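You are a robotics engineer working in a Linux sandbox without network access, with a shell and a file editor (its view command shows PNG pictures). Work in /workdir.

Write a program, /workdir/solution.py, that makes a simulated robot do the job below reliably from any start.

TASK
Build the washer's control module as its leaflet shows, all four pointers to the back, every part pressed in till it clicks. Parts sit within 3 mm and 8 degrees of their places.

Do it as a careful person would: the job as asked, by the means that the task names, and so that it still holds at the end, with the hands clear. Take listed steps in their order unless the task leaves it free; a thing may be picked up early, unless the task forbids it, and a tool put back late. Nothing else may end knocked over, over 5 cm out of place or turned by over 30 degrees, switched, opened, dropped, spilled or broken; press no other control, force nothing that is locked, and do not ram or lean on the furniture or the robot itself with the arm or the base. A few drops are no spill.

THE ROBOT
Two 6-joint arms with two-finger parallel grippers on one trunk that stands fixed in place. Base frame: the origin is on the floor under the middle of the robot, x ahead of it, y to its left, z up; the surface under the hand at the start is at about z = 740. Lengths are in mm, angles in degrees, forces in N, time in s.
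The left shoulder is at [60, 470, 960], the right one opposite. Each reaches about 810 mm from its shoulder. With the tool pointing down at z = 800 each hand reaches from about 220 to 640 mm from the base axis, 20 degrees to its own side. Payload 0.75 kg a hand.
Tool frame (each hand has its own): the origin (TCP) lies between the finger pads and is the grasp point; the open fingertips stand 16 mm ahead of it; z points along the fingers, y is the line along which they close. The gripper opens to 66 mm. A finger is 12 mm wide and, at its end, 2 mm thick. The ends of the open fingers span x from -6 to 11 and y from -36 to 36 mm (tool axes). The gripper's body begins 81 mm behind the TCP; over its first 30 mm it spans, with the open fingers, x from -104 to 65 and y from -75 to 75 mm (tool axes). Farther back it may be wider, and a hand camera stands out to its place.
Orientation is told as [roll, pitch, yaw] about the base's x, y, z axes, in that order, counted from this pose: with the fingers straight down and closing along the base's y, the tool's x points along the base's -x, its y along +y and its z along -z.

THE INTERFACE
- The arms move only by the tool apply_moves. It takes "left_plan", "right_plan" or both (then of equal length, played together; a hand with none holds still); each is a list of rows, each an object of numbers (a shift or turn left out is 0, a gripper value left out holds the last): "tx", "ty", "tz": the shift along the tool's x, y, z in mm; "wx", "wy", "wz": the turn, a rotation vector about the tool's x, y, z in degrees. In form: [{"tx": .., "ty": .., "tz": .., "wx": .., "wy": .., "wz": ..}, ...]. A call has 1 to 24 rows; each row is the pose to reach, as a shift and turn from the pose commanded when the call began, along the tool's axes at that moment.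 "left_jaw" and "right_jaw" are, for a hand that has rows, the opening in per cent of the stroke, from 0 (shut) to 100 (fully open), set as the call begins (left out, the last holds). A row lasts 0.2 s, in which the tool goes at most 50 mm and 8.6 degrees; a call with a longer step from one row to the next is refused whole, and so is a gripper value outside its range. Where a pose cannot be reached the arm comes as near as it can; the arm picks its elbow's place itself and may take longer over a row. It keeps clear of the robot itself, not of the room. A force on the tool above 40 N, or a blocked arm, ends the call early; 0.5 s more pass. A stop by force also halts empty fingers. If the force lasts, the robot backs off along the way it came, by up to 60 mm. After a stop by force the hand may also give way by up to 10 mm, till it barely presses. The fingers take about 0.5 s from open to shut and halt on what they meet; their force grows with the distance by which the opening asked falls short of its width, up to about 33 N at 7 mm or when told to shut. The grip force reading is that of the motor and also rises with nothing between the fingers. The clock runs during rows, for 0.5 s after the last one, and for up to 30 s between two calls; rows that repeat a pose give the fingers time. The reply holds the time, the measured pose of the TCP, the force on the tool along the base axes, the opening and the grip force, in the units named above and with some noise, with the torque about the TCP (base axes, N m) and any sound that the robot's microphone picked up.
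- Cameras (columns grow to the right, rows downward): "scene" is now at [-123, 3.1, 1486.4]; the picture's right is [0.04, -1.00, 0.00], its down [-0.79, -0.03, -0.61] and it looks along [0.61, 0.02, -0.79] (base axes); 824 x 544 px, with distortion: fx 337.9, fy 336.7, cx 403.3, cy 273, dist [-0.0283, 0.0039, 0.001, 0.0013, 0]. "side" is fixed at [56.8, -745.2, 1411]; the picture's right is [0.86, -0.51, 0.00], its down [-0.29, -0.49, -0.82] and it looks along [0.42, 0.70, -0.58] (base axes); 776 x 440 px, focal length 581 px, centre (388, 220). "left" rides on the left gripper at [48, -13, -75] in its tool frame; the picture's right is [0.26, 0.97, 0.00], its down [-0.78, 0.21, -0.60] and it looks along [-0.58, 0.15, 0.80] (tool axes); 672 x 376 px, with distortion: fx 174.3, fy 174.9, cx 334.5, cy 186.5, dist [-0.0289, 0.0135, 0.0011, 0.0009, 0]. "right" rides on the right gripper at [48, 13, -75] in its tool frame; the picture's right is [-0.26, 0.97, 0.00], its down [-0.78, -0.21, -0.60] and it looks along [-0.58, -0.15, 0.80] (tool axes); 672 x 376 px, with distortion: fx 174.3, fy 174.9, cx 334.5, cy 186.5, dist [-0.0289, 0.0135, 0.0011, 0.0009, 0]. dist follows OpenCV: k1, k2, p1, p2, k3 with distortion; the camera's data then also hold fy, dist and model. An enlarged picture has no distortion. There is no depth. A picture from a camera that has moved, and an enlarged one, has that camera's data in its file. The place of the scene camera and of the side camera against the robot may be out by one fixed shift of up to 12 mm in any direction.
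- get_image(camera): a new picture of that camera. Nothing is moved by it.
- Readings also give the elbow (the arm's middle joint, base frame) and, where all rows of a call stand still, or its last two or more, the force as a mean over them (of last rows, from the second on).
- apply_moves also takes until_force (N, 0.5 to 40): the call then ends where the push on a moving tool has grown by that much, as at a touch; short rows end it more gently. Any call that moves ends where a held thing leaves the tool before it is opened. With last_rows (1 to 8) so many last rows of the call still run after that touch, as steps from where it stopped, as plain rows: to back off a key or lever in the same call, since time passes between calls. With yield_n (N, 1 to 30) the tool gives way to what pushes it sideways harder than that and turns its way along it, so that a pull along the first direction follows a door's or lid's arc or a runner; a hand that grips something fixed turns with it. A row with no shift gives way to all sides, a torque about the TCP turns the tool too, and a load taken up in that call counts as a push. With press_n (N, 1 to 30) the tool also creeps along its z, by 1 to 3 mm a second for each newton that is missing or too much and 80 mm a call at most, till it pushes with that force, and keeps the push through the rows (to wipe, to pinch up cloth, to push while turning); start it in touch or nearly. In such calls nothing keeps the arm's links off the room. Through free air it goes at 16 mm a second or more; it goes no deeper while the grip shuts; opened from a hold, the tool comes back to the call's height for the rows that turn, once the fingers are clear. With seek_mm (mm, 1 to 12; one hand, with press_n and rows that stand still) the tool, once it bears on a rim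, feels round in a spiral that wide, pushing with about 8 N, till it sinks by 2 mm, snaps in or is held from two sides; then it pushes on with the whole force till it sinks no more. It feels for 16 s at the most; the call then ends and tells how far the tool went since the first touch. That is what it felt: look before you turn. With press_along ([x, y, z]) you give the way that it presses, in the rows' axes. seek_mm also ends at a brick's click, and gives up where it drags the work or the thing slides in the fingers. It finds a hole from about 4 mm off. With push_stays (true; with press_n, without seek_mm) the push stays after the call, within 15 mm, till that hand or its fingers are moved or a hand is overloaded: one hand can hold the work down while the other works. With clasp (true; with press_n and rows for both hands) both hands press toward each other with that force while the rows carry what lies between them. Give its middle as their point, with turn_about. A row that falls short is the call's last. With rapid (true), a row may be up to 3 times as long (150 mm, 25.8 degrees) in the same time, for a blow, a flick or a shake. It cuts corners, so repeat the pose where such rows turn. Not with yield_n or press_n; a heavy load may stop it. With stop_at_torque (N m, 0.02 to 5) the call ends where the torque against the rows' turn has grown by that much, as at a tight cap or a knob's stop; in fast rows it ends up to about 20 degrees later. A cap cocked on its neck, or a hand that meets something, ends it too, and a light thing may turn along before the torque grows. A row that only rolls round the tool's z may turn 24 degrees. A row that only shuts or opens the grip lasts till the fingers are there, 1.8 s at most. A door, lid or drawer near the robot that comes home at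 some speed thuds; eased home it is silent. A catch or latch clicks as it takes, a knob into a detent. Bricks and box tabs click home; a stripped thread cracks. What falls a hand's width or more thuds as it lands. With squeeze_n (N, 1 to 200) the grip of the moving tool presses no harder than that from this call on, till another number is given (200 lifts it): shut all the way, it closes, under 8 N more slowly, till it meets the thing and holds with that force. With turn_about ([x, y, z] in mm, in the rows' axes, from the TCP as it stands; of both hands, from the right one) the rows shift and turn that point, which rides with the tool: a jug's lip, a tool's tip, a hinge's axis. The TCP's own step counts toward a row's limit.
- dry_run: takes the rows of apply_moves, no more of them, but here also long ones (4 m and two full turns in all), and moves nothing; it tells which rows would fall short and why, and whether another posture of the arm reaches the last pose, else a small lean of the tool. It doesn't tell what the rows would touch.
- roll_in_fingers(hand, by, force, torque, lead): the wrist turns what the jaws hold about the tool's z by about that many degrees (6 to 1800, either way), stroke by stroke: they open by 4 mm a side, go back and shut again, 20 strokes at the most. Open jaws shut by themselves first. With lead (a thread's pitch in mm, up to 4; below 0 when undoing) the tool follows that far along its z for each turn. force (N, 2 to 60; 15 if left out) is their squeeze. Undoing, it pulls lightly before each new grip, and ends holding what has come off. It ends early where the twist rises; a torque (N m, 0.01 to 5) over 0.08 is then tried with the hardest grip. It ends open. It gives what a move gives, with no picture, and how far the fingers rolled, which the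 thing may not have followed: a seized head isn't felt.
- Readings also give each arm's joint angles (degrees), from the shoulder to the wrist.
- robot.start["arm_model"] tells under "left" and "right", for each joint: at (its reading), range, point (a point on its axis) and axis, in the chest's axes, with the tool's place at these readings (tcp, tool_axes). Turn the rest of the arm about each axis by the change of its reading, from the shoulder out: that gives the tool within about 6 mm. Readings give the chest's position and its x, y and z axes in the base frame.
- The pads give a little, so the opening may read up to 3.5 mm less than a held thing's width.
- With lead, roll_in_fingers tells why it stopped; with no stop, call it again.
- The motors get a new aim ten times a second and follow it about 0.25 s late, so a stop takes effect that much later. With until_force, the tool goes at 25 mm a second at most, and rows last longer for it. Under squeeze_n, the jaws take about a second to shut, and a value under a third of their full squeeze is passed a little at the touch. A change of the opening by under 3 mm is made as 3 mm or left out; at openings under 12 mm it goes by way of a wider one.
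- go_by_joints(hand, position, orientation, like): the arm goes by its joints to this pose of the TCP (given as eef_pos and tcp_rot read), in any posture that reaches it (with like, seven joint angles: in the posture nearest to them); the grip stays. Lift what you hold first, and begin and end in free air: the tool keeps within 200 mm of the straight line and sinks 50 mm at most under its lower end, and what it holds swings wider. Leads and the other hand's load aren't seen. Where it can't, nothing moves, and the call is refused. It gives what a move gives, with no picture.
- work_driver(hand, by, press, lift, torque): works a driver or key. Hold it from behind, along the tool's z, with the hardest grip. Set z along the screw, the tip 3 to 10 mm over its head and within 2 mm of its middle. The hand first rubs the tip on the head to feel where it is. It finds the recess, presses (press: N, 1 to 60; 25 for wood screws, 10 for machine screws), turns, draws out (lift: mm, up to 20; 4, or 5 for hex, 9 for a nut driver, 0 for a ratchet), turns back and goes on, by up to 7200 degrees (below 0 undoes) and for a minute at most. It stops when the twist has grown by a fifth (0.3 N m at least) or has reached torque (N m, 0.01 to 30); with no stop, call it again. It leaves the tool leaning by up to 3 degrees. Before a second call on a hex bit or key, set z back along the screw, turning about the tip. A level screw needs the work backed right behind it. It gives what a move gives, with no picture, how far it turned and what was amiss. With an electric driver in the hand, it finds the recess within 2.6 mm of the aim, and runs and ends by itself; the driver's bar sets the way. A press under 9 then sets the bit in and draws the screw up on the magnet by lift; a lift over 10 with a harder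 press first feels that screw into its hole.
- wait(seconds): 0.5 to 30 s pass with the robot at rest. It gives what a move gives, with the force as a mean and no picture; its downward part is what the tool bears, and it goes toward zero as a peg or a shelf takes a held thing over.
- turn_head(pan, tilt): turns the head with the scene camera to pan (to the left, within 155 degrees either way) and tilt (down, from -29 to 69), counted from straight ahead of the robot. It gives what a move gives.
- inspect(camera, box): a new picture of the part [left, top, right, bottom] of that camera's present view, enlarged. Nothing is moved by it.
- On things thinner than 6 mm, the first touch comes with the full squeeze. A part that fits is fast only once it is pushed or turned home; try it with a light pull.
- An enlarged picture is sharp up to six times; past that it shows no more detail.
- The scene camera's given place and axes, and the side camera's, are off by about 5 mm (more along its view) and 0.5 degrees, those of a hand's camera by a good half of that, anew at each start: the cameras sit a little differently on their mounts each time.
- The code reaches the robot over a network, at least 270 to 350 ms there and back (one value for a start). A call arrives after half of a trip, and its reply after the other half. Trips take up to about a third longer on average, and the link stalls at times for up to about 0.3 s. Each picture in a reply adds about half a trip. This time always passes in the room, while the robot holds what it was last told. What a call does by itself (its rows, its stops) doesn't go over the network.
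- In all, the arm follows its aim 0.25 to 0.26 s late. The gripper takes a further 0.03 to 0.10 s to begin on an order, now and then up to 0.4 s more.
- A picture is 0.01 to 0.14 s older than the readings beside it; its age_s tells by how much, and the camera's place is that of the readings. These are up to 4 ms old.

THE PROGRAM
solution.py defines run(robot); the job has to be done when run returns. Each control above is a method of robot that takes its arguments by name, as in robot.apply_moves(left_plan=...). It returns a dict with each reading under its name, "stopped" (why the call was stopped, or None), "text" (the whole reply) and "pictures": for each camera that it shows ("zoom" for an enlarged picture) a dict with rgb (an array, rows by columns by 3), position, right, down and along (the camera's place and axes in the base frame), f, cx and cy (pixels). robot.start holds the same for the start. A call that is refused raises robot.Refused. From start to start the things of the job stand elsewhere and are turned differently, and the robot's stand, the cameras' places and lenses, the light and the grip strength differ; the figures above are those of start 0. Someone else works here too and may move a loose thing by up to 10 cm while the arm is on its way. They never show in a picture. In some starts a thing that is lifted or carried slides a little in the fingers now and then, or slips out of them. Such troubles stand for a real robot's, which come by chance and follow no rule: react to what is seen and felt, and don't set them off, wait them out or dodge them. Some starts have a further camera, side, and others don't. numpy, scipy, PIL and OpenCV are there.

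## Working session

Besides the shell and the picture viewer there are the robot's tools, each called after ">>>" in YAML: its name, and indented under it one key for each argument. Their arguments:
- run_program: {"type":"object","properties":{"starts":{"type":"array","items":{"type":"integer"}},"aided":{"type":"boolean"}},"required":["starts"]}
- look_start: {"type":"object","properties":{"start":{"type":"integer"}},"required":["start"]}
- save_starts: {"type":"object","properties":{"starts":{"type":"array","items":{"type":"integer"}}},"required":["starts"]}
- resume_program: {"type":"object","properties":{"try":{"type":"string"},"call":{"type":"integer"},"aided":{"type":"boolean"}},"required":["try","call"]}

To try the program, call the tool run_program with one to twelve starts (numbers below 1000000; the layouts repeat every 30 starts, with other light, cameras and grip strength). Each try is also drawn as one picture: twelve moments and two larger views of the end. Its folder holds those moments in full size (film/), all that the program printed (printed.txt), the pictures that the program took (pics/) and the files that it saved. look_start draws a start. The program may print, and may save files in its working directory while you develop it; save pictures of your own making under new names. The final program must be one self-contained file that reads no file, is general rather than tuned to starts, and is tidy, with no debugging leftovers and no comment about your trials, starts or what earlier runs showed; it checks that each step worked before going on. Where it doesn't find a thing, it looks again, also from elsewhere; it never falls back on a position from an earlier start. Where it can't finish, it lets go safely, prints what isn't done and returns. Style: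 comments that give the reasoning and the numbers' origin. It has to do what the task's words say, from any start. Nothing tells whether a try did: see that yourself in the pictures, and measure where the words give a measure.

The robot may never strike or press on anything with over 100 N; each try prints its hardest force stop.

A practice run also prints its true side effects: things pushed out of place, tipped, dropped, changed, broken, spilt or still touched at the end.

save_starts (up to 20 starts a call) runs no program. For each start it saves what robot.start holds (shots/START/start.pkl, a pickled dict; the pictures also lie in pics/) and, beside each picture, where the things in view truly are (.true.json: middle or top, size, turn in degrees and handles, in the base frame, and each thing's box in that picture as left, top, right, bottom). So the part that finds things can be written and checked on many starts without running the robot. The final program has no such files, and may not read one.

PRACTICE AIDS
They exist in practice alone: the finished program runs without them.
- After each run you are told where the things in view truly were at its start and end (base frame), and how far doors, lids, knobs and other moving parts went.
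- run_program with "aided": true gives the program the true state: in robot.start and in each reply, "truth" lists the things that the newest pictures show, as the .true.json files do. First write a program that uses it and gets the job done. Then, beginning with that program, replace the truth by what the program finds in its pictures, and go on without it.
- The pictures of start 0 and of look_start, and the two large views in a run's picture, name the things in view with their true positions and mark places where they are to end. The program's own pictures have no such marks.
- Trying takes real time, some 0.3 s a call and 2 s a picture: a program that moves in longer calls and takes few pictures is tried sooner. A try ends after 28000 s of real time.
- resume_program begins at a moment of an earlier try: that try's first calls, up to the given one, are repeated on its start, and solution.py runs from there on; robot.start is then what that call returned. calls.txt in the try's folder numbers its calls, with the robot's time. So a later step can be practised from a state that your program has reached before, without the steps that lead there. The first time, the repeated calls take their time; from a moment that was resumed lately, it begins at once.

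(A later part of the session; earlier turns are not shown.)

```bash
cd /workdir && cat src/i_hands.py
```

```text
# ---------------------------------------------------------------------------------------------
# What a hand does: picking up, setting down, threading into a seat, and pressing home.
# ---------------------------------------------------------------------------------------------

SEAT_GAP = 1.0   # a part that has clicked stands this high over its socket
PAD_GIVE = 1.3   # the opening reads this much less than a held thing's width
# Where pins are tried, against the socket as it was seen: along the pads, and across them. The
# funnels take them from about 1.3 mm off, and the arm errs by up to 1 mm, so the middle is worth
# several tries. The pads centre a part across; along them it may have slid unseen.
TRIALS = ((0, 0), (0, 0), (1.8, 0), (-1.8, 0), (0, 0), (0, 1.3), (0, -1.3), (3.4, 0), (-3.4, 0),
          (0, 0))
# The pushes that drive it in: force, sway, and how deep it must have gone before. Pins in their
# holes sink by 2 mm under 7 N and by 4 mm under 18 N; at about 20 N the pads begin to slide.
PUSHES = ((4, 0, -9), (7, 1.5, -9), (11, 2, 0.7), (15, 0, 1.6), (18, 0, 1.6), (18, 2, 1.6),
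          (18, 3, 1.6))
# The presses of the bare fingertips: force and sway. Push fits take up to about 25 N, and rocking
# frees one that has jammed aslant.
PRESSES = ((8, 0), (15, 0), (21, 0), (26, 0), (26, 2), (30, 2), (30, 4), (34, 3))
ROCKING = np.array([(1, 0), (0, 1), (-1, 0), (0, -1), (0, 0)])


def view_size(kind):
    return 70 if kind.name in KINDS else 190


def air_for(room, tool, width):
    """The widest opening, up to WIDE beside each finger, that touches nothing."""
    for air in (WIDE, 3.0, 2.2):
        if room.easy.gap(apply(tool, hand_points(width + 2 * air)[FINGERS])) > 0.5:
            return width + 2 * air
    return width + 2 * NARROW


def squared(kind, grasp):
    """The grasp once the pads have pushed and turned the thing to lie flat between them."""
    closing, tip = grasp[:3, 1], apply(grasp, TIP)
    flat = unit(closing * (1, 1, 0)) if kind.round else np.eye(3)[np.abs(closing).argmax()]
    flat = flat * np.sign(flat @ closing)
    middle = min((middle for middle, _ in kind.handles), key=lambda m: np.linalg.norm(m - tip))
    R = Rotation.align_vectors([flat], [closing])[0].as_matrix() @ grasp[:3, :3]
    return pose(R, tip - flat * ((tip - middle) @ flat) - R @ TIP)


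def edges_apart(view, shape, A, B):
    """How far apart, in mm, a view shows the edges of a shape at two poses."""
    samples = Samples(view, shape, A, view.covers)
    if len(samples.points) < 5:
        return np.inf
    (here, normals), (there, _) = samples.place(view, A), samples.place(view, B)
    return np.sqrt(np.mean(((there - here) * normals).sum(1) ** 2)) \
        * np.linalg.norm(apply(A, samples.points).mean(0) - view.T[:3, 3]) / view.f


Fit = collections.namedtuple("Fit", "T share support pins")


class Hold:
    """A thing in a hand. The grasp is the tool's pose in the thing's axes."""

    def __init__(self, arm, part, grasp, width):
        self.arm, self.part, self.width = arm, part, width
        self.grasp = self.expected = grasp
        self.slid = False
        self.doubtful = False  # whether it seems to be held otherwise than it was seen
        self.engaged = False   # whether it may be in a seat, and would lift the module along

    @property
    def T(self):
        return self.arm.T @ inverse(self.grasp)

    @property
    def lost(self):
        return self.arm.opening < self.width / 2 - PAD_GIVE

    def place(self, seat):
        """How far the thing is off a seat, at the tips of its pins."""
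        return apply(inverse(seat) @ self.T, -EZ * self.part.kind.pins) + EZ * self.part.kind.pins

    def fitted(self, view, grasp, spread, widths=(8, 5, 3, 2, 1.5)):
        """Fits the thing to a view, starting from a grasp whose doubt is given at the fingertips
        in the tool's axes."""
        kind, R, tip = self.part.kind, grasp[:3, :3], apply(grasp, TIP)
        carry = np.kron(np.eye(2), R)
        carry[:3, 3:] = np.cross(tip, R.T).T * np.pi / 180
        doubt = carry @ np.diag(np.square(spread)) @ carry.T
        doubt[5, 5] += 9 * kind.round  # a knob may roll between the pads
        T, share, _ = fit([view], kind.shape, view.tool @ inverse(grasp), doubt, widths=widths)
        return Fit(T, share, *support(view, kind, T))

    def examine(self, view):
        """The thing's fit in a view, and whether it is held otherwise than it was gripped."""
        kind, narrow, wide = self.part.kind, (0.7, 0.6, 0.7, 0.5, 1.2, 0.5), (2, 1, 2, 2, 8, 2)
        # One view tells depth poorly, so what was seen before the grip counts for much ...
        plain = self.fitted(view, self.expected, narrow)

        def lead(other, surprise=1.0):
            """... unless the edges clearly lie elsewhere: the farther, the more clearly they must.
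            That the pins point another way, only the pins themselves can tell."""
            off = np.linalg.norm(apply(other.T, kind.middle) - apply(plain.T, kind.middle))
            turned = distance(other.T, plain.T)[1]
            gain = other.support - plain.support - 0.1 * abs(plain.support) - 2 \
                - surprise * (5 + 1.2 * off + min(0.4 * turned, 4))
            return other.pins - plain.pins - 9 if kind.pins and turned > 75 and gain > -6 else gain

        turns = [view.tool @ shift(TIP) @ pose(rot(EY * angle)) @ shift(-TIP)
                 @ inverse(self.expected) for angle in np.arange(-60, 61, 6)]
        guesses = [turn @ self.expected for turn in kind.lookalikes if not self.engaged] + [
            squared(kind, inverse(guess) @ view.tool)
            for _, guess in slide(view, kind.shape, turns, 80, stride=4)[:8]]
        others = [self.fitted(view, self.expected, spread, (20, 14, 8, 5, 3, 2, 1.5))
                  for spread in (wide, wide[:3] + narrow[3:])] \
            + [self.fitted(view, guess, wide) for guess in guesses]
        leads = [lead(other) for other in others]
        if self.slid:  # what has been seen before is no surprise, but may have been an error
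            others.append(self.fitted(view, self.grasp, narrow))
            leads.append(lead(others[-1], 0.0))
        self.others = plain, others, leads  # DEV
        best = others[np.argmax(leads)]
        slid = max(leads) > 0 and edges_apart(view, kind.shape, plain.T, best.T) > 0.6
        return best if slid else plain, slid

    def check(self, *covers):
        """Looks at the thing in the fingers. Returns whether it has slid."""
        arm, kind = self.arm, self.part.kind
        if self.lost:
            raise Trouble(f"the {kind.name} has left the fingers")
        middle = kind.middle if kind.name in KINDS else apply(self.expected, TIP)
        view = arm.look(apply(self.T, middle), view_size(kind))
        view.covers = view.covers + list(covers)
        found, self.slid = self.examine(view)
        dev_hold(self, view, found)  # DEV
        self.grasp = inverse(found.T) @ view.tool
        turned = distance(self.grasp, self.expected)[1]
        if turned > 25:
            self.expected = self.grasp
        self.doubtful |= found.share < 0.5 or turned > 75
        return self.slid or self.doubtful


class Hands:
    def __init__(self, arms, bench):
        self.arms, self.bench = arms, bench
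        self.height = bench.level + 85  # clears the finished module with a part in the fingers
        self.hold = None
        self.stale = False  # whether things have been seen to move since the last survey

    @property
    def clicks(self):
        return sum(arm.clicks for arm in self.arms)

    def park(self, *but):
        for arm in self.arms:
            if arm not in but and distance(arm.T, park_pose(arm))[0] > 60:
                arm.travel(park_pose(arm), self.height)
                arm.jump(park_pose(arm))

    def locate(self, view, holder, point, *without):
        """The pose of a carrier, or of the tray, as a hand's camera sees it near a point."""
        bench = self.bench
        shape, built = bench.built(holder, *without)
        covers = bench.covers(view, point, holder, *built, *without, reach=110)
        spread = (2.5, 2.5, 0.8, 0.4, 0.4, 1.5)
        T, share, _ = refit([view], shape, holder.T, spread, covers, 0.8)
        if share < 0.72:
            T, share, _ = search(view, shape, holder.T, 120, (5, 5, 0.8, 0.4, 0.4, 3), covers,
                                 (-6, -3, 0, 3, 6))
        print("    locate %s %.2f" % (holder.kind.name, share), motion_of(inverse(holder.T) @ T))  # DEV
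        shot(view, "locate", (shape, T))  # DEV
        if share < 0.62:
            raise Trouble(f"the {holder.kind.name} is not where it was")
        # The calibrated cameras agree to about 2 mm; more than that is a real shift.
        self.stale |= np.linalg.norm((apply(T @ inverse(holder.T), point) - point)[:2]) > 3.5
        if holder is not bench.stand:
            holder.slide_to(T)
        return T

    def find(self, part, views):
        """The pose of a loose thing in a hand's views; the newest comes first."""
        kind, bench = part.kind, self.bench
        if kind.name in CARRIERS:
            return self.locate(views[0], part, part.middle)
        found = bench.identify([kind], views, part.middle, part, guess=part)
        print("    find %.2f" % found.worth, motion_of(inverse(part.T) @ part.alike(found.T)), truth_of(self, kind, found.T))  # DEV
        shot(views[0], "find", (kind.shape, found.T))  # DEV
        dev_find(self, part, views)  # DEV
        if found.worth < 0.2:  # a part in glare still comes to 0.3, the bare mat to far below 0
            bench.forget(part)
            bench.mirages.append((kind, part.middle))
            raise Trouble(f"a {kind.name} is not where it was")
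        covers = bench.covers(views[0], found.middle, part)
        T = part.alike(found.T)
        T = fit(views, kind.shape, T, spread_for(T, 2, 0.7, 1.5, 4), covers, (5, 3, 2, 1.5))[0]
        part.own, part.worth = T, found.worth
        return T

    def pick(self, part, move, room, rough=False):
        """Takes a thing into a hand. After a failure, another grasp and view will be preferred."""
        try:
            return self.grip(part, move, room, rough)
        except Trouble:
            self.bench.shunned.append((move.arm, part.T @ move.grasp))
            raise

    def grip(self, part, move, room, rough):
        """Looks at a thing from close by and grips it. Returns False if the plan no longer fits."""
        arm, kind = move.arm, part.kind
        self.park(arm)
        planned = part.T @ move.grasp
        rise = max(28, 6 - room.easy.gap(apply(planned, hand_points(STROKE))))
        arm.travel(shift(0, 0, rise) @ planned, self.height, STROKE)
        spot = part.middle if kind.name in KINDS else apply(planned, TIP)
        views = [arm.look(spot, view_size(kind) + 15)]
        T = self.find(part, views)
        off, turned = distance(T @ move.grasp, planned)
        if off > 6 or turned > 12 or not feasible(arm, move.grasp, move.width, part.T, room):
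            return False
        opening = air_for(room, part.T @ move.grasp, move.width)
        arm.glide(shift(0, 0, rise) @ T @ move.grasp, opening=opening)
        rise = max(12, kind.radius * (kind.name in KINDS) - 4)
        arm.glide(shift(0, 0, rise) @ T @ move.grasp, step=10)
        arm.settle(shift(0, 0, rise) @ T @ move.grasp, tolerance=(1.2, 1.2, 2), tries=3)
        views.insert(0, arm.look(spot, view_size(kind)))
        before, T = T, self.find(part, views)
        if distance(T @ move.grasp, before @ move.grasp)[0] > 3:
            return False
        goal = T @ move.grasp
        arm.glide(goal, step=5)
        arm.settle(goal, tolerance=(1.5, 1.5, 1.0), tries=2)
        reached = inverse(T) @ arm.T
        print("    at", apply(arm.T, TIP) - apply(goal, TIP), "opening %.1f of %.1f" % (opening, move.width))  # DEV
        if np.linalg.norm(apply(arm.T, TIP) - apply(goal, TIP)) < 3.5:
            arm.relax(0, 4)
        width = arm.opening + PAD_GIVE
        if not (5 if rough else move.width - 2.5) < width < move.width + 2.5:
            arm.relax(opening)
            raise Trouble(f"the fingers missed the {kind.name}")
        self.hold = Hold(arm, part, reached if rough else squared(kind, reached), width)
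        self.hold.doubtful = rough or kind.round and T[2, 2] < 0.8  # its pointer may not have shown
        return True

    def lift(self):
        arm, part = self.hold.arm, self.hold.part
        raised = shift(0, 0, 35) @ arm.T
        arm.glide(raised, step=8, learn=False)
        if part.kind.name in CARRIERS:  # a board's weight shows in how far the arm sags
            give = (JOINT_GIVE * arm.torques(arm.q)) @ -arm.jacobian(arm.q)[2]
            arm.load = np.clip((raised[2, 3] - arm.T[2, 3]) / give, 0.01, 6)
            print("    load %.1f" % arm.load)  # DEV

    def release(self, room, rise=28):
        """Opens no wider than there is room for, and goes straight up."""
        hold, arm = self.hold, self.hold.arm
        arm.load, self.hold = 0.0, None
        arm.relax()
        arm.relax(air_for(room, arm.T, hold.width), 3)
        arm.glide(shift(0, 0, rise) @ arm.T, step=7)

    def suits(self, T, room):
        """Looks at the held thing. Returns whether it is still held well enough to go to a pose."""
        hold = self.hold
        return not hold.check() or feasible(hold.arm, hold.grasp, hold.width, T, room)

    def set_down(self, target, room):
        hold, arm = self.hold, self.hold.arm
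        arm.travel(shift(0, 0, 14) @ target.T @ hold.grasp, self.height)
        if not self.suits(target.T, room):
            return
        goal = target.T @ hold.grasp
        arm.glide(shift(0, 0, 5) @ goal, step=5)
        arm.glide(shift(0, 0, -0.5) @ goal, step=2, learn=False)
        print("    set down", motion_of(inverse(target.T) @ hold.T))  # DEV
        if hold.T[2, 3] > target.T[2, 3] + 0.3:
            arm.dip(hold.T[2, 3] - target.T[2, 3] + 0.5)
        hold.part.own = shift(*(hold.T - target.T)[:2, 3]) @ target.T
        self.release(room)

    def drop(self, room):
        """Lays the held thing down just as it is held, on open ground that is easy to reach."""
        hold, arm, bench, kind = self.hold, self.hold.arm, self.bench, self.hold.part.kind
        middle = apply(hold.T, kind.middle)
        points = np.r_[apply(arm.T, hand_points(hold.width + 2 * WIDE)), apply(hold.T, kind.probes)]
        spots = apply(bench.tray, [(x, y, 0) for x in range(-185, 80, 15)
                                   for y in range(-315, 316, 15)])
        # A hand can come at a part from all sides about 420 mm from its shoulder.
        reach = np.linalg.norm((spots - arm.shoulder)[:, :2], axis=1)
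        costs = np.abs(reach - 420) / 8 + np.linalg.norm(spots - middle, axis=1) / 40 \
            - bench.clearance(spots, room.relief).clip(0, kind.radius + 30)
        for spot in spots[np.argsort(costs)[:100]]:
            # The hand turns with the arm, so that its posture stays much the same.
            turn = spin(heading(spot - arm.shoulder) - heading(middle - arm.shoulder))
            over = shift(*spot[:2]) @ turn @ shift(*-middle[:2])
            over = shift(0, 0, 0.7 - room.easy.gap(apply(over, points))) @ over
            if arm.strain(over @ arm.T) < 4:
                goal = over @ arm.T
                arm.travel(shift(0, 0, 10) @ goal, self.height)
                arm.glide(goal, step=3, learn=False)
                hold.part.own = hold.T
                self.release(room)
                bench.forget(hold.part)  # how it has come to lie has to be seen anew
                self.stale = True
                return
        raise Trouble(f"there is no room to lay the {kind.name} down")

    def sight(self, target, room, first):
        """Looks at the held thing and at the seat beyond it, and stops over that. Returns the
        seat's pose, or None if the thing has slid too far for it."""
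        hold, arm, kind = self.hold, self.hold.arm, self.hold.part.kind
        spot, seat = apply(target.holder.T, target.seat[:3, 3]), target.holder.T @ target.seat
        vantage = shift(0, 0, kind.entry + 10) @ seat @ hold.grasp @ shift(0, 0, -30)
        if first:
            arm.travel(vantage, self.height)
        else:
            arm.glide(shift(0, 0, vantage[2, 3] - arm.T[2, 3]) @ arm.T, vantage, step=15)
        if not self.suits(seat, room) or hold.doubtful:
            return None
        view = arm.look(spot, 1.6 * view_size(kind))
        view.covers = view.covers + [(kind.shape, hold.T, 1.0)]
        seat = self.locate(view, target.holder, spot, hold.part) @ target.seat
        over = shift(0, 0, kind.entry + 10) @ seat @ hold.grasp
        arm.glide(shift(0, 0, vantage[2, 3] - over[2, 3]) @ over, over, step=20)
        return seat

    def push(self, seat, top, pushes):
        """Pushes the held thing down ever harder, as long as it goes in straight."""
        hold, arm, clicks = self.hold, self.hold.arm, self.clicks
        place = hold.place(seat)
        for force, sway, depth in pushes:
            if self.clicks > clicks or top - place[2] < depth or place[2] < -0.5:
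                break
            anchor = arm.q
            arm.play([arm.pushing(anchor, force, way * sway)
                      for way in ROCKING.repeat(1 + (force * sway > 30), 0)])
            print("      push", force, sway, hold.place(seat), "F", arm.force.round(0))  # DEV
            step, place = hold.place(seat) - place, hold.place(seat)
            # The funnels lead it aside at first, and the arm's arc does by a third of the depth.
            # If it seems to go aside by more than that, it is turning between the pads.
            if np.hypot(*step[:2]) > (1.5 if force < 10 else 0.6) + 0.35 * max(-step[2], 0):
                break
        arm.relax()

    def withdraw(self, target, seat, top):
        """Lifts the held thing out of its seat. Returns False, back down again, if it sticks."""
        hold, arm, low = self.hold, self.hold.arm, self.hold.arm.T
        depth = max(top - hold.place(seat)[2], 0)
        arm.glide(shift(0, 0, depth + 6.5) @ low, step=4, learn=False)
        print("      up", hold.place(seat), "F", arm.force.round(0))  # DEV
        rise = arm.T[2, 3] - low[2, 3]
        if depth > 1.5 and rise > 2.5:  # the module is light enough to hang on a pin
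            view = arm.look(seat[:3, 3], 1.6 * view_size(hold.part.kind))
            shape, built = self.bench.built(target.holder, hold.part)
            covers = self.bench.covers(view, seat[:3, 3], target.holder, hold.part, *built, reach=110)
            T = max((fit([view], shape, shift(0, 0, z) @ seat @ inverse(target.seat),
                         (2.5, 2.5, 2.5, 3, 3, 2), covers + [(hold.part.kind.shape, hold.T, 1.0)])
                     for z in (0, rise)), key=lambda found: found[1])[0]
            print("      holder rose %.1f of %.1f" % ((T @ target.seat - seat)[2, 3], rise))  # DEV
            rise -= (T @ target.seat - seat)[2, 3]
        hold.engaged = depth > 1 and rise < 2.5 + 0.4 * depth
        if hold.engaged:
            arm.glide(low, step=4, learn=False)
        return not hold.engaged

    def thread(self, target, room):
        """Feels the held thing's pins or holes into their seat, and pushes it in as far as the grip
        can. Returns the seat's pose, or None if the thing has to be taken some other way."""
        hold, arm, kind = self.hold, self.hold.arm, self.hold.part.kind
        gap, stops, clicks = 3.5, [], self.clicks  # the gap covers the doubt in both heights
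        enough = 2.8 if kind.pins else 0.6 * kind.entry  # on a rim it sinks by 1 mm at the most
        for attempt, (along, across) in enumerate(TRIALS):
            if attempt in (0, 1, 4, 7):
                seat = self.sight(target, room, attempt == 0)
                if seat is None:
                    return None
            # The socket's top is where it was seen, until the pins have felt it a few times.
            top = min(max([kind.entry - 0.4 * attempt, *stops]), kind.entry + 1.5)
            closing = unit((seat @ hold.grasp)[:3, 1] * (1, 1, 0))
            above = shift(across * closing + along * np.cross(closing, EZ) - gap * arm.arc()[0]
                          + EZ * max(top, kind.entry - 1)) @ seat @ hold.grasp
            arm.glide(above, step=5, learn=attempt == 0)
            arm.settle(above, apply(inverse(hold.grasp), -EZ * kind.pins), (0.6, 0.6, 1.5))
            print("    try", (along, across), hold.place(seat), "top %.1f" % top)  # DEV
            arm.dip(hold.place(seat)[2] - top + 2.5)
            print("      dip", hold.place(seat), "F", arm.force.round(0))  # DEV
            top, hold.engaged = np.clip(hold.place(seat)[2], top, kind.entry + 1.5), True
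            self.push(seat, top, PUSHES[:4] if target.holder is self.bench.stand else PUSHES)
            if self.clicks > clicks:
                return seat
            grasp, sunk = hold.grasp, top - hold.place(seat)[2]
            if sunk > enough:  # one that slides between the pads feels the same, so it is looked at
                hold.check((target.holder.kind.shape, seat @ inverse(target.seat), 0.0))
                if top - hold.place(seat)[2] > enough and angle_between(hold.T[:3, 2], EZ) < 14:
                    return seat
            stops.append(hold.place(seat)[2])
            if not self.withdraw(target, seat, top):
                return seat
            if sunk > enough:  # what to do with it as it is held now has to be thought over
                self.bench.shunned.append((arm, seat @ grasp))
                arm.glide(shift(0, 0, 25) @ arm.T, step=12)
                hold.check()
                return None
        hold.doubtful = True
        self.bench.shunned.append((arm, seat @ hold.grasp))
        return None

    def put_in(self, target, room):
        """Threads the held thing into a seat or a nest, and lets go."""
        part, clicks, seat = self.hold.part, self.clicks, None
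        try:
            seat = self.thread(target, room)
        finally:  # what is in stays in, whatever else has happened
            if target.holder is not self.bench.stand and (self.hold.engaged or self.clicks > clicks):
                part.holder = target.holder
                part.own = shift(0, 0, SEAT_GAP * (part.kind.name in KINDS)) @ target.seat
                part.clicked, part.punches = self.clicks > clicks, 0
        if seat is not None:
            print("    pressed", part.clicked, motion_of(inverse(seat) @ self.hold.T))  # DEV
            arm = self.hold.arm  # DEV
            if part.holder is None:
                part.own = seat
            self.release(room)
            part.clicked = part.holder is not None and self.clicks > clicks
            if part.clicked: self.seen_in_seat(arm, part)  # DEV

    def punch(self, part):
        """Presses a part home with the flat of the fingers' ends."""
        bench, kind, punches = self.bench, part.kind, punches_of(part.kind)
        move = punches.cheapest(self.arms, punches.prices(self.arms, part.T,
                                                          Room(bench, bench.relief(part))))
        if not np.isfinite(move.cost):
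            raise Trouble(f"no hand can press on the {kind.name}")
        arm, punch = move.arm, move.grasp
        print("    punch", arm.name, "lean %.0f" % angle_between(punch[:3, 2], -EZ), "price %.1f" % move.cost)  # DEV
        self.park(arm)
        arm.travel(shift(0, 0, 30) @ part.T @ punch, self.height, STROKE)
        home, T, share = self.seen_in_seat(arm, part)
        if share < 0.6 or angle_between(T[:3, 2], EZ) > 15 or part.punches == 3:
            # It is loose again: it will be looked for, taken out and put in anew.
            part.own, part.holder = T, None
            raise Trouble(f"the {kind.name} does not stand in its seat as it should")
        place = apply(T, apply(punch, TIP)) - apply(home @ punch, TIP)
        above = shift(place[0], place[1], np.clip(place[2], 3, 6) + 4) @ home @ punch
        arm.glide(shift(0, 0, 15) @ above, opening=move.width + 2 * NARROW)
        arm.glide(above, step=5)
        arm.settle(above, tolerance=(1.0, 1.0, 1.5), tries=4)
        clicks, part.punches = self.clicks, part.punches + 1
        try:
            arm.dip(arm.T[2, 3] - (home @ punch)[2, 3] + 1)
            print("      touch", apply(arm.T, TIP) - apply(home @ punch, TIP), arm.force.round(0))  # DEV
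            anchor = arm.q
            for force, sway in PRESSES:
                if self.clicks > clicks or arm.T[2, 3] < (home @ punch)[2, 3] - 5:
                    break
                ways = ROCKING.repeat(2, 0) if sway else np.zeros((3, 2))
                arm.play([arm.pushing(anchor, force, way * sway) for way in ways])
                print("      press", force, sway, apply(arm.T, TIP) - apply(home @ punch, TIP), arm.force.round(0))  # DEV
            arm.play([arm.pushing(anchor, 4), arm.aim_at(anchor)])
            arm.glide(shift(0, 0, 30) @ arm.T, step=8, learn=False)
        finally:
            part.clicked = self.clicks > clicks
            print("    punched", part.clicked)  # DEV
            if not part.clicked:
                bench.shunned.append((arm, home @ punch))

    def seen_in_seat(self, arm, part):
        """Looks at a part that was put in. Returns the pose that it should have, the pose that it
        has, and the share of its edges that bear that out."""
        kind = part.kind
        view = arm.look(part.middle, 1.6 * view_size(kind))
        view.covers, own = view.covers + [(kind.shape, part.T, 2.0)], view.covers
        home = self.locate(view, part.holder, part.middle, part) @ part.own
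        view.covers = own
        covers = self.bench.covers(view, part.middle, part)
        T, share, _ = max((fit([view], kind.shape, home @ shift(0, 0, z), (1.5, 1.5, 1.5, 4, 4, 4),
                               covers) for z in (0, 3, 6)), key=lambda found: found[1])
        dev_seat(self, part, view, home, T)  # DEV
        # A part whose pins point another way would have sunk just as if they had gone in.
        pins = max(support(view, kind, T, covers)[1], 0) + 10
        for turned in [T @ turn for turn in kind.lookalikes]:
            turned = fit([view], kind.shape, turned, (1, 1, 1, 2, 2, 2), covers, (4, 2.5, 1.5))[0]
            shown = support(view, kind, turned, covers)[1]
            if shown > pins:
                T, pins = turned, shown
        print("    in seat %.2f" % share, motion_of(inverse(home) @ T), truth_of(self, kind, T))  # DEV
        shot(view, "seat", (kind.shape, T))  # DEV
        return home, T, share
```

```bash
cd /workdir && cat src/j_job.py src/f_bench.py
```

```text
# ---------------------------------------------------------------------------------------------
# The job.
# ---------------------------------------------------------------------------------------------

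PLACES = [[(name, "housing", seat[:3, 3]) for name, seat in BOARD_PLACES.items()], *STEPS]
MOST_TROUBLES = 80


def footprint(*poses, margin=0.0):
    """A relief of the ground that the housing covers on its way through some poses."""
    shape, ring = Shape(), rectangle(0, 0, 0, 144 + 2 * margin, 196 + 2 * margin)
    corners = np.vstack([apply(T, ring) for T in poses])
    shape.solid(np.r_[corners, corners + 50 * EZ], None)
    return Relief(0).add(shape, np.eye(4))


class Job:
    def __init__(self, robot):
        self.robot = robot
        self.arms = [Arm(robot, name) for name in ("left", "right")]
        self.bench = self.hands = self.berth = None
        self.head = np.eye(4)  # the scene camera's true pose against its given one
        self.tables, self.troubles = {}, 0

    # Looking

    def find_tray(self):
        """The scene camera's view of the tray, and its pose; the head turns until it shows."""
        for pan, tilt in ((0, 50), (15, 45), (-15, 45), (0, 60), (0, 38)):
            self.robot.turn_head(pan=pan, tilt=tilt)
            picture = self.robot.get_image(camera="scene")["pictures"]["scene"]
            tray = find_mat(View(picture))
            if tray is None:
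                continue
            view = mosaic(self.robot, picture, apply(tray, SURVEYED))
            tray, share, _ = search(view, STAGE, tray, 60, (8, 8, 8, 0.7, 0.7, 2), (), (-1, 0, 1),
                                    (-12, 0, 12))
            if share > 0.6:
                # The tray lies level on the table; what the picture says else is the camera's error.
                level = shift(*tray[:2, 3], TABLE_HEIGHT + MAT_HEIGHT) @ spin(heading(tray[:3, 0]))
                self.picture, self.head = picture, level @ inverse(tray)
                view.T = self.head @ view.T
                return view, level
        raise Trouble("the tray is not to be seen")

    def prepare(self):
        for arm in self.arms:
            arm.jump(park_pose(arm))
        view, tray = self.find_tray()
        self.bench = Bench(tray)
        self.hands = Hands(self.arms, self.bench)
        self.survey(view)
        stage = Shape().add(TRAY, np.eye(4))
        for carrier in self.bench.carriers.values():
            stage.add(carrier.kind.shape, inverse(tray) @ carrier.T)
        for arm in self.arms:
            arm.limit = self.bench.limit
            if cached_calibration(arm): continue  # DEV
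            if not any(calibrate(arm, tray, stage) for _ in range(3)):
                raise Trouble(f"the {arm.name} arm cannot be calibrated")
            cache_calibration(arm)  # DEV
            self.hands.park()

    def survey(self, view=None):
        """Looks over the whole tray, with both arms out of the way."""
        bench, hold = self.bench, self.hands.hold
        if view is None:
            self.hands.park()
            view = mosaic(self.robot, self.picture, apply(bench.tray, SURVEYED))
            view.T = self.head @ view.T
        view.white = white_of([view], bench.tray)
        if hold is not None:
            hold.part.own = hold.T
        bench.review(view, hold and hold.part)
        bench.discover(view)
        self.hands.stale = False
        dev_survey(self, view)  # DEV

    def sweep(self, name):
        """Looks for a missing part with the hands' cameras, behind and between things."""
        bench = self.bench
        for x, y, arm in itertools.product((110, -60, -190), (60, 280), self.arms):
            found = calibration_pose(arm, bench.tray, self.hands.height, (x, y), 30, 35, 180)
            if not bench.loose(name) and found is not None:
                self.hands.park(arm)
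                arm.travel(arm.cleared(found[0], 0), self.hands.height, STROKE)
                view = arm.look(apply(bench.tray, (x, -arm.side * y, 0)), 260)
                bench.discover(view)
                dev_sweep(self, view)  # DEV
        if not bench.loose(name):  # what was taken for a mirage deserves another look
            bench.mirages.clear()
            self.survey()

    def attempt(self, task, *arguments):
        """Does a task. After any trouble the hands go clear, and None is returned."""
        try:
            if self.hands.stale:
                self.survey()
            return task(*arguments)
        except (Trouble, self.robot.Refused, ArithmeticError, LookupError, ValueError) as trouble:
            self.troubles += 1
            print("TROUBLE", trouble)  # DEV
            if not isinstance(trouble, Trouble): import traceback, sys; traceback.print_exc(file=sys.stdout)  # DEV
            if self.troubles > MOST_TROUBLES:
                raise Trouble(f"too much went wrong, at last: {trouble}") from None
        except (TypeError, AttributeError, NameError, StopIteration) as trouble:  # DEV
            self.troubles += 4; print("TROUBLE BUG", trouble); import traceback, sys; traceback.print_exc(file=sys.stdout)  # DEV
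            if self.troubles > MOST_TROUBLES: raise RuntimeError("bugs")  # DEV
        self.recover()
        self.hands.stale = True
        return None

    def recover(self):
        """Lets go of what is seated or lost, keeps what is still held, and parks both arms."""
        hands, hold = self.hands, self.hands.hold
        if hold is not None:
            hold.arm.relax()
            if hold.lost and hold.part.holder is None:  # a board is looked for below where it left
                hold.part.own = sliding(hold.part.T, hold.T) @ hold.part.T
                self.bench.forget(hold.part)
            if hold.lost or hold.engaged or hold.part.root.kind.name == "housing":
                hands.hold, hold.arm.load = None, 0.0
                hold.arm.relax(0 if hold.lost else hold.width + 2 * NARROW, 3)
        for arm in self.arms:
            for _ in range(3):
                try:
                    if distance(arm.T, park_pose(arm))[0] > 60:
                        arm.glide(arm.cleared(arm.T, hands.height + 20), step=12, learn=False)
                        arm.travel(park_pose(arm), hands.height)
                    arm.jump(park_pose(arm))  # a stop changes the aim of the idle arm, too
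                    break
                except Trouble as trouble:
                    print("TROUBLE in recovery", trouble)  # DEV
                    arm.jump(shift(0, 0, 60) @ arm.given_pose(arm.read))

    # Moving parts

    def stations(self, kind):
        if kind not in self.tables or distance(self.tables[kind].tray, self.bench.tray)[0] > 2:
            self.tables = dict([*self.tables.items()][-1:])  # they are large
            self.tables[kind] = Stations(kind, self.arms, self.bench)
        return self.tables[kind]

    def carry(self, routes):
        """Makes one move, on the cheapest of some routes. Returns whether there was one to make."""
        hands, planned = self.hands, None
        if hands.hold is None:
            moves = [(move, route) for route in routes for move in [route.best()] if move]
            if not moves:
                return any(self.fetch(route) for route in routes)
            planned, route = min(moves, key=lambda item: item[0].cost)
            dev_plan(self, route, planned)  # DEV
            if not hands.pick(route.part, planned, route.room):
                return True
            hands.lift()
            hands.hold.check()
        hold = hands.hold
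        route = next(route for route in routes if route.part is hold.part)
        move = route.best(hold)
        dev_plan(self, route, move)  # DEV
        if planned and planned.target.holder and not (move and move.target.holder):
            self.bench.shunned.append((hold.arm, planned.target.T @ planned.grasp))
        if move is not None and move.target.holder is not None:
            hands.put_in(move.target, route.room)
        elif move is not None:
            hands.set_down(move.target, route.room)
        else:
            self.put_away(route.room)
        return True

    def put_away(self, room):
        """Gets rid of the held thing: a board goes back on its stand, if it can."""
        hold = self.hands.hold
        T = self.bench.tray @ STAND_PLACES.get(hold.part.kind.name, np.eye(4))
        if hold.part.kind.name in BOARD_PLACES and feasible(hold.arm, hold.grasp, hold.width, T, room):
            self.hands.set_down(Target(T), room)
        else:
            self.hands.drop(room)

    def fetch(self, route):
        """Takes a part that no clean grasp reaches to open ground. Returns whether a hand can try."""
        part = route.part
        if part.kind.name in CARRIERS:
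            return False
        grasps = rough_grasps(part)
        move = grasps.cheapest(self.arms, grasps.prices(self.arms, part.T, route.room))
        print("  FETCH", part.kind.name, move.arm.name, "%.1f" % move.cost, apply(inverse(self.bench.tray), part.middle), "lean %.0f" % angle_between((part.T @ move.grasp)[:3, 2], -EZ), move.width)  # DEV
        if np.isfinite(move.cost) and self.hands.pick(part, move, route.room, rough=True):
            self.hands.lift()
            self.hands.drop(route.room)
        return np.isfinite(move.cost)

    def goals(self, name, on, place):
        holder = self.bench.carriers[on]
        goal = Target(holder.T @ shift(place), holder, shift(place))
        return [goal.turned(turn) for turn in {**KINDS, **CARRIERS}[name].turns]

    def seated(self, name, on, place):
        """The part that is in a place, or None."""
        return next((part for part in [*self.bench.carriers.values(), *self.bench.parts]
                     if part.holder is self.bench.carriers[on]
                     and np.linalg.norm(part.own[:3, 3] - place) < 3), None)

    def clear(self, reserved, *but):
        """Moves the loose parts off some ground. Returns whether it is free."""
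        for _ in range(20):
            if self.hands.stale:
                self.survey()
            hold = self.hands.hold
            parts = [hold.part] if hold else [
                part for part in self.bench.loose() if part not in but
                and reserved.under(apply(part.T, part.kind.probes)).any()]
            if not parts:
                return True
            routes = (Route(self, part, [goal for place in itertools.chain(*PLACES)
                                         if place[0] == part.kind.name
                                         for goal in self.planned_goals(*place)], reserved)
                      for part in parts)
            if not any(self.carry([route]) for route in routes):
                return False
        return False

    def planned_goals(self, name, on, place):
        """The goals of a place, once the housing is at its berth and the boards are in it."""
        carrier = self.berth @ BOARD_PLACES.get(on, np.eye(4))
        return [Target(carrier @ goal.seat) for goal in self.goals(name, on, place)]

    def tool_poses(self):
        """For putting each part in, and for pressing it: the tool's poses, in the housing's axes,
        that have room once the earlier parts are there, and what each costs."""
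        housing, found = self.bench.tray, []
        relief = Relief(self.bench.level).add(CARRIERS["housing"].shape, housing)
        for name, seat in BOARD_PLACES.items():
            relief.add(CARRIERS[name].shape, housing @ seat)
        for name, on, place in itertools.chain(*STEPS):
            kind, seat = KINDS[name], BOARD_PLACES.get(on, np.eye(4)) @ shift(place)
            room = Room(self.bench, relief)
            for grasps in (grasps_of(kind), punches_of(kind)):
                costs = grasps.crowding(housing @ seat, room) + grasps.costs
                free = np.isfinite(costs)
                found.append((seat @ grasps.poses[free], costs[free]))
            relief.add(kind.shape, housing @ seat)
        return found

    def choose_berth(self):
        """Where the housing is best built up: the arms press straight only up to 590 mm out."""
        bench, housing = self.bench, self.bench.carriers["housing"]
        room, needs = Room(bench, bench.ground), self.tool_poses()
        starts = {name: grasps_of(part.kind).prices(self.arms, part.T, room)
                  for name, part in bench.carriers.items()}
        # Sideways it has 40 mm between the nests.
        berths = [bench.tray @ shift(x, y) for x in range(-135, 1, 15) for y in range(-36, 37, 18)]
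        options = []
        for T in berths + ([housing.T] if distance(bench.tray, housing.T)[1] < 2 else []):
            work = sum(min(60, *((arm.strain(T @ poses) + costs).min() for arm in self.arms))
                       for poses, costs in needs)
            swept = footprint(housing.T, T, margin=15)
            blockers = sum(swept.under(apply(part.T, part.kind.probes)).any()
                           for part in bench.loose())
            way = distance(housing.T, T)[0]
            # Nearer than 420 mm, a leaning hand would meet the robot's stand.
            options.append((work / 2 + 1.5 * blockers + way / 50 + 2 * (way > 0)
                            + max(420 - T[0, 3], 0) / 3, T))
        best = (np.inf, housing.T)
        for cost, T in sorted(options, key=lambda option: option[0]):
            for name, part in bench.carriers.items():  # the carriers have to get there, too
                goal, grasps = T @ BOARD_PLACES.get(name, np.eye(4)), grasps_of(part.kind)
                if cost < best[0] and distance(goal, part.T)[0] > 0:
                    cost += (starts[name] + grasps.prices(self.arms, goal, room) + grasps.costs).min()
            best = min(best, (cost, T), key=lambda option: option[0])
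        print("berth %.1f" % best[0], motion_of(inverse(bench.tray) @ best[1]))  # DEV
        return best[1]

    def bring_housing(self):
        """Slides the housing to its berth, by itself or by a board that is fast in it. Returns False
        as long as there is more to do about that."""
        bench, hands, housing = self.bench, self.hands, self.bench.carriers["housing"]
        carriers = [part for part in bench.carriers.values() if part is housing or part.clicked]
        off, turned = distance(housing.T, self.berth)
        # Once the building has begun, it has to have been pushed far to be worth bringing back.
        there = off < 10 and turned < 3 if len(carriers) == 1 else off < 30 and turned < 8
        free = self.clear(footprint(housing.T, margin=3) if there
                          else footprint(housing.T, self.berth, margin=15))
        if there or not free:
            return True
        options, ground = [], Room(bench, bench.ground)
        for part in carriers:
            grasps, room = grasps_of(part.kind), Room(bench, bench.relief(part))
            goal = Target(self.berth @ inverse(housing.T) @ part.T)
            options.append((grasps.cheapest(self.arms, grasps.prices(self.arms, part.T, room)
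                                            + grasps.prices(self.arms, goal.T, ground), goal),
                            part, room))
        move, part, room = min(options, key=lambda option: option[0].cost)
        print("  DRAG", part.kind.name, move.arm.name, "%.1f" % move.cost, off, turned)  # DEV
        if not np.isfinite(move.cost):
            return True
        if hands.pick(part, move, room):
            hold = hands.hold
            for _ in range(2):
                move.arm.glide(shift(0, 0, 0.5) @ move.target.T @ hold.grasp, step=10, learn=False)
                hold.check()
            part.slide_to(hold.T)
            hands.release(ground)
            hands.stale = True
        return False

    def fill(self, name, on, place):
        """Brings a part into its place and presses it home. Returns whether it has clicked."""
        bench, hands = self.bench, self.hands
        for _ in range(14):
            part = self.seated(name, on, place)
            if part is not None and part.clicked:
                return True
            if hands.hold is not None and (part is not None or hands.hold.part.kind.name != name):
                self.clear(Relief(0))
            if part is not None:
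                hands.punch(part)
                continue
            if hands.stale and hands.hold is None:
                self.survey()
            if name in KINDS and not bench.loose(name):
                self.sweep(name)
            parts = [bench.carriers[name]] if name in CARRIERS else bench.loose(name)
            if not self.carry([Route(self, part, self.goals(name, on, place)) for part in parts]):
                print("NO WAY", name, len(parts))  # DEV
                for part in parts:  # its neighbours may be in the hand's way
                    self.clear(footprint(shift(part.middle)), part)
                    bench.forget(part)  # or it may lie otherwise than it was seen
                return False
        return False

    def undone(self, places):
        return [place for place in places if not getattr(self.seated(*place), "clicked", False)]

    def build(self):
        if self.berth is None:  # DEV
            self.berth = self.choose_berth()
        for step in PLACES:
            self.hands.stale = True
            for _ in range(4):
                for place in self.undone(step):
                    for _ in range(4):
                        any(self.attempt(self.bring_housing) for _ in range(5))
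                        checkpoint(self, place)  # DEV
                        if self.attempt(self.fill, *place) is not None:
                            break
                if not self.undone(step):
                    break
                self.hands.stale = True
            else:
                print("STEP FAILED", self.undone(step))  # DEV
                if step is not PLACES[0]: continue  # DEV
                return
# ---------------------------------------------------------------------------------------------
# Finding the tray, and calibrating the arms on it.
# ---------------------------------------------------------------------------------------------

TABLE_HEIGHT = 740.0  # roughly, as the task gives it; the calibration measures the tray's own
SURVEYED = rectangle(-45, 0, 0, 470, 900)  # the tray and the table around it
STAGE = Shape().add(TRAY, np.eye(4))
for _name, _kind in CARRIERS.items():
    STAGE.add(_kind.shape, STAND_PLACES[_name])


def tool_pose(tip, azimuth=0.0, lean=0.0, roll=0.0):
    """The tool with its fingertips at a point, leaning from straight down toward an azimuth.

    At roll 0 the hand camera is on the low side of a leaning tool."""
    R = about(2, azimuth) @ about(1, -lean) @ TOOL_DOWN @ about(2, roll)
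    return pose(R, np.asarray(tip, float) - R @ TIP)


def park_pose(arm):
    """Beside the tray, out of the scene camera's sight of it and out of the other arm's way."""
    return tool_pose(arm.shoulder + (270, -70 * arm.side, 30), -15 * arm.side)


def plain_pixels(picture, points):
    """Where points lie in a camera's plain picture, with its distortion."""
    axes = np.array([picture["right"], picture["down"], picture["along"]])
    seen = (np.asarray(points, float) - picture["position"]) @ axes.T
    flat = seen[..., :2] / np.maximum(seen[..., 2:], 1.0)
    k1, k2 = picture["dist"][:2] if picture.get("dist") is not None else (0, 0)
    square = (flat ** 2).sum(-1, keepdims=True).clip(0, 4)
    return flat * (1 + k1 * square + k2 * square ** 2) * picture["f"] \
        + (picture["cx"], picture["cy"])


def mosaic(robot, picture, points):
    """One sharp view of the scene camera around some points, joined from enlarged pictures."""
    size = np.array(picture["rgb"].shape[1::-1])
    zoom = min(6.0, 2100 / picture["f"])  # about 0.45 mm to a pixel
    uv = plain_pixels(picture, points)
    low, high = uv.min(0).clip(0, size), uv.max(0).clip(0, size)
    tile = np.ceil(size / zoom)
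    counts = np.ceil((high - low - 5) / (tile - 5)).clip(1).astype(int)
    starts = [np.linspace(low[k], high[k] - tile[k], counts[k]) if counts[k] > 1
              else np.array([(low[k] + high[k] - tile[k]) / 2]) for k in (0, 1)]
    tiles = []
    for corner in itertools.product(*starts):
        corner = np.clip(np.round(corner), 0, size - tile)
        box = np.r_[corner, corner + tile].astype(int).tolist()
        tiles.append(robot.inspect(camera="scene", box=box)["pictures"]["zoom"])
    f = tiles[0]["f"]
    origins = np.array([-np.array([t["cx"], t["cy"]]) * f / t["f"] for t in tiles])
    centre = -origins.min(0).round()
    whole = tuple((origins.max(0) + centre + size).astype(int).tolist())
    rgb = np.zeros(whole[::-1] + (3,), np.uint8)
    for t, origin in zip(tiles, origins):
        M = np.c_[np.eye(2) * f / t["f"], origin + centre]
        cv2.warpAffine(np.ascontiguousarray(t["rgb"]), M, whole, rgb, cv2.INTER_LINEAR,
                       cv2.BORDER_TRANSPARENT)
    return View(dict(tiles[0], rgb=rgb, cx=centre[0], cy=centre[1]))


def find_mat(view):
    """The tray's rough pose: the large blue rectangle at the table's height, or None."""
    scale, origin = 4.0, np.array([100.0, -900.0])
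    grid = np.stack(np.meshgrid(np.arange(250), np.arange(450), indexing="ij"), -1)
    level = TABLE_HEIGHT + MAT_HEIGHT
    uv = view.project(np.dstack([grid * scale + origin, np.full(grid.shape[:2], level)]))
    red, green, blue = np.moveaxis(view.colours(uv), -1, 0)
    for blueness in (1.25, 1.15, 1.35, 1.05):  # the light's colour varies; the wood is under 0.8
        mask = (blue > blueness * red) & (green > red) & view.inside(uv)
        mask = cv2.morphologyEx(mask.astype(np.uint8), cv2.MORPH_OPEN, np.ones((3, 3), np.uint8))
        count, labels, stats, _ = cv2.connectedComponentsWithStats(mask)
        for label in 1 + np.flatnonzero(stats[1:, cv2.CC_STAT_AREA] > 3000):
            cells = np.argwhere(labels == label) * scale + origin
            middle, sides, angle = cv2.minAreaRect(cells.astype(np.float32))
            if np.abs(np.sort(sides) - (MAT_BACK - MAT_FRONT, 2 * MAT_SIDE)).max() < 50:
                yaw = (angle + (90 if sides[0] > sides[1] else 0) + 90) % 180 - 90
                return shift(*middle, level) @ spin(yaw) @ shift(-(MAT_BACK + MAT_FRONT) / 2)
    return None


def refit(views, shape, T, spread, covers=(), enough=0.88, hop=3.5):
    """Fits a shape, then hops aside: a fit may have settled on the next edge of several alike."""
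    best = fit(views, shape, T, spread, covers, (10, 8, 6, 4, 3, 2, 1.5))
    for _ in range(3):
        if best[1] > enough:
            break
        hops = [fit(views, shape, best[0] @ shift(way * hop), spread, covers, (6, 4, 3, 2, 1.5), T)
                for way in (EX, -EX, EY, -EY, EZ, -EZ)]
        better = max(hops, key=lambda result: result[1])
        if better[1] < best[1] + 0.01:
            break
        best = better
    return best


def search(view, shape, T, reach, spread, covers=(), turns=(-4, -2, 0, 2, 4), depths=(0,)):
    """Fits a shape whose pose may be out by reach pixels, and by some turns and depths."""
    sight = unit(T[:3, 3] - view.T[:3, 3])
    guesses = [shift(sight * depth) @ T @ spin(turn) for turn in turns for depth in depths]
    fits = [fit([view], shape, guess, spread, covers, (10, 8, 6, 4, 3, 2))
            for guess in [T] + [found for _, found in slide(view, shape, guesses, reach, covers, 4)[:3]]]
    return refit([view], shape, max(fits, key=lambda result: result[1])[0], spread, covers)


# Views for the calibration: a point of the tray (its y counts toward the arm's own side), and the
# tool's azimuth (counted inward), lean and roll. They span the postures that the job uses.
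CALIBRATION_VIEWS = (((-20, 170), 20, 20, 0), ((-40, 170), 30, 0, 90), ((-70, 230), -60, 35, 0),
                     ((-70, 240), 110, 40, 0), ((-50, 90), 45, 40, 0), ((-10, 100), 0, 42, 180),
                     ((-30, 50), 80, 30, 180), ((-50, 220), 40, 5, -90))


def calibration_pose(arm, tray, height, target, azimuth, lean, roll):
    """A reachable pose whose camera looks past the fingers at the target, or as near as may be."""
    point = apply(tray, (target[0], -arm.side * target[1], 0))
    R = tool_pose((0, 0, 0), arm.side * azimuth, lean, arm.side * roll)[:3, :3]
    for pull in np.arange(0, 300, 15.0):
        aim = point + pull * unit((arm.shoulder + (330, 150 * arm.side, 0) - point) * (1, 1, 0))
        for gap in np.arange(150, 400, 10.0):
            T = pose(R, aim - R @ (arm.camera[:3, 3] + gap * unit((-0.2, 0, 1))))
            if apply(T, hand_points(66))[:, 2].min() > height:
                break
        if arm.strain(T) < 3:
            return T, aim
    return None


def sighting(view, tray, found, doubt):
    """What a fit of the tray tells: the read joint angles, the camera's pose, and its weights."""
    seen = inverse(view.T) @ found
    carry = np.kron(np.eye(2), seen[:3, :3])  # from the tray's axes to the camera's
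    carry[:3, 3:] = np.cross(seen[:3, 3], seen[:3, :3].T).T * np.pi / 180
    doubt = 4 * carry @ doubt @ carry.T + np.diag([0.3, 0.3, 0.3, 0.08, 0.08, 0.08]) ** 2
    return view.read, tray @ inverse(seen), np.linalg.inv(np.linalg.cholesky(doubt))


def solve_calibration(arm, sightings):
    """Finds the joints' offsets, the camera's mount and the stand that explain the sightings.

    Returns by how much each is missed, in mm and degrees."""
    # The task tells of 2 to 6 degrees at the hand, of some 3 mm and 0.3 degrees at its camera, and
    # of up to 12 mm for the scene camera, by which the tray was placed.
    doubt = np.array([3, 3, 3, 3, 3, 3, 3, 3, 3, 0.4, 0.4, 0.4, 12, 12, 12, 0.3, 0.3])

    def misses(x):
        arm.offsets, arm.mount = x[:6], nudge(x[6:12])
        arm.base = shift(arm.shoulder) @ nudge(np.r_[x[12:], 0]) @ shift(-arm.shoulder)
        return np.array([motion_of(inverse(arm.eye(read)) @ eye) for read, eye, _ in sightings])

    def weighed(x):
        return np.r_[np.concatenate([s[2] @ miss for s, miss in zip(sightings, misses(x))]),
                     x / doubt]

    x = least_squares(weighed, np.zeros(17), x_scale=doubt, loss="soft_l1").x
    return misses(least_squares(weighed, x, x_scale=doubt, loss="cauchy", f_scale=2.0).x)


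def calibrate(arm, tray, stage):
    """Shows the tray to the hand's camera from several sides, and fits the arm's errors to that."""
    views, sightings = [], []
    for target in CALIBRATION_VIEWS:
        rough = len(sightings) < 3  # until then the hand may be 30 mm from where it is read
        height = tray[2, 3] + (90 if rough else 60)
        found = calibration_pose(arm, tray, height, *target)
        if found is None:
            continue
        arm.travel(found[0], height + 10)
        view = arm.look(found[1], 200)
        views.append(view)
        T, share, doubt = search(view, stage, tray, 120 if rough else 40, (10, 10, 10, 3, 3, 3),
                                 (), (-3, 0, 3), (-12, 0, 12) if rough else (0,))
        if share > 0.6:
            sightings.append(sighting(view, tray, T, doubt))
            solve_calibration(arm, sightings)
    # A fit may have gone astray while little was known; now each starts from what all agree on.
    for _ in range(2):
        sightings = []
        for view in views:
            arm.locate(view)
            T, share, doubt = fit([view], stage, tray, (4, 4, 4, 1, 1, 1))
            if share > 0.7:
                sightings.append(sighting(view, tray, T, doubt))
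        if len(sightings) < 5:
            return False
        misses = solve_calibration(arm, sightings)
    arm.white = white_of(views, tray)
    print(arm.name, len(sightings), np.linalg.norm(misses[:, :3], axis=1).round(1))  # DEV
    return np.median(np.linalg.norm(misses[:, :3], axis=1)) < 1.5
```

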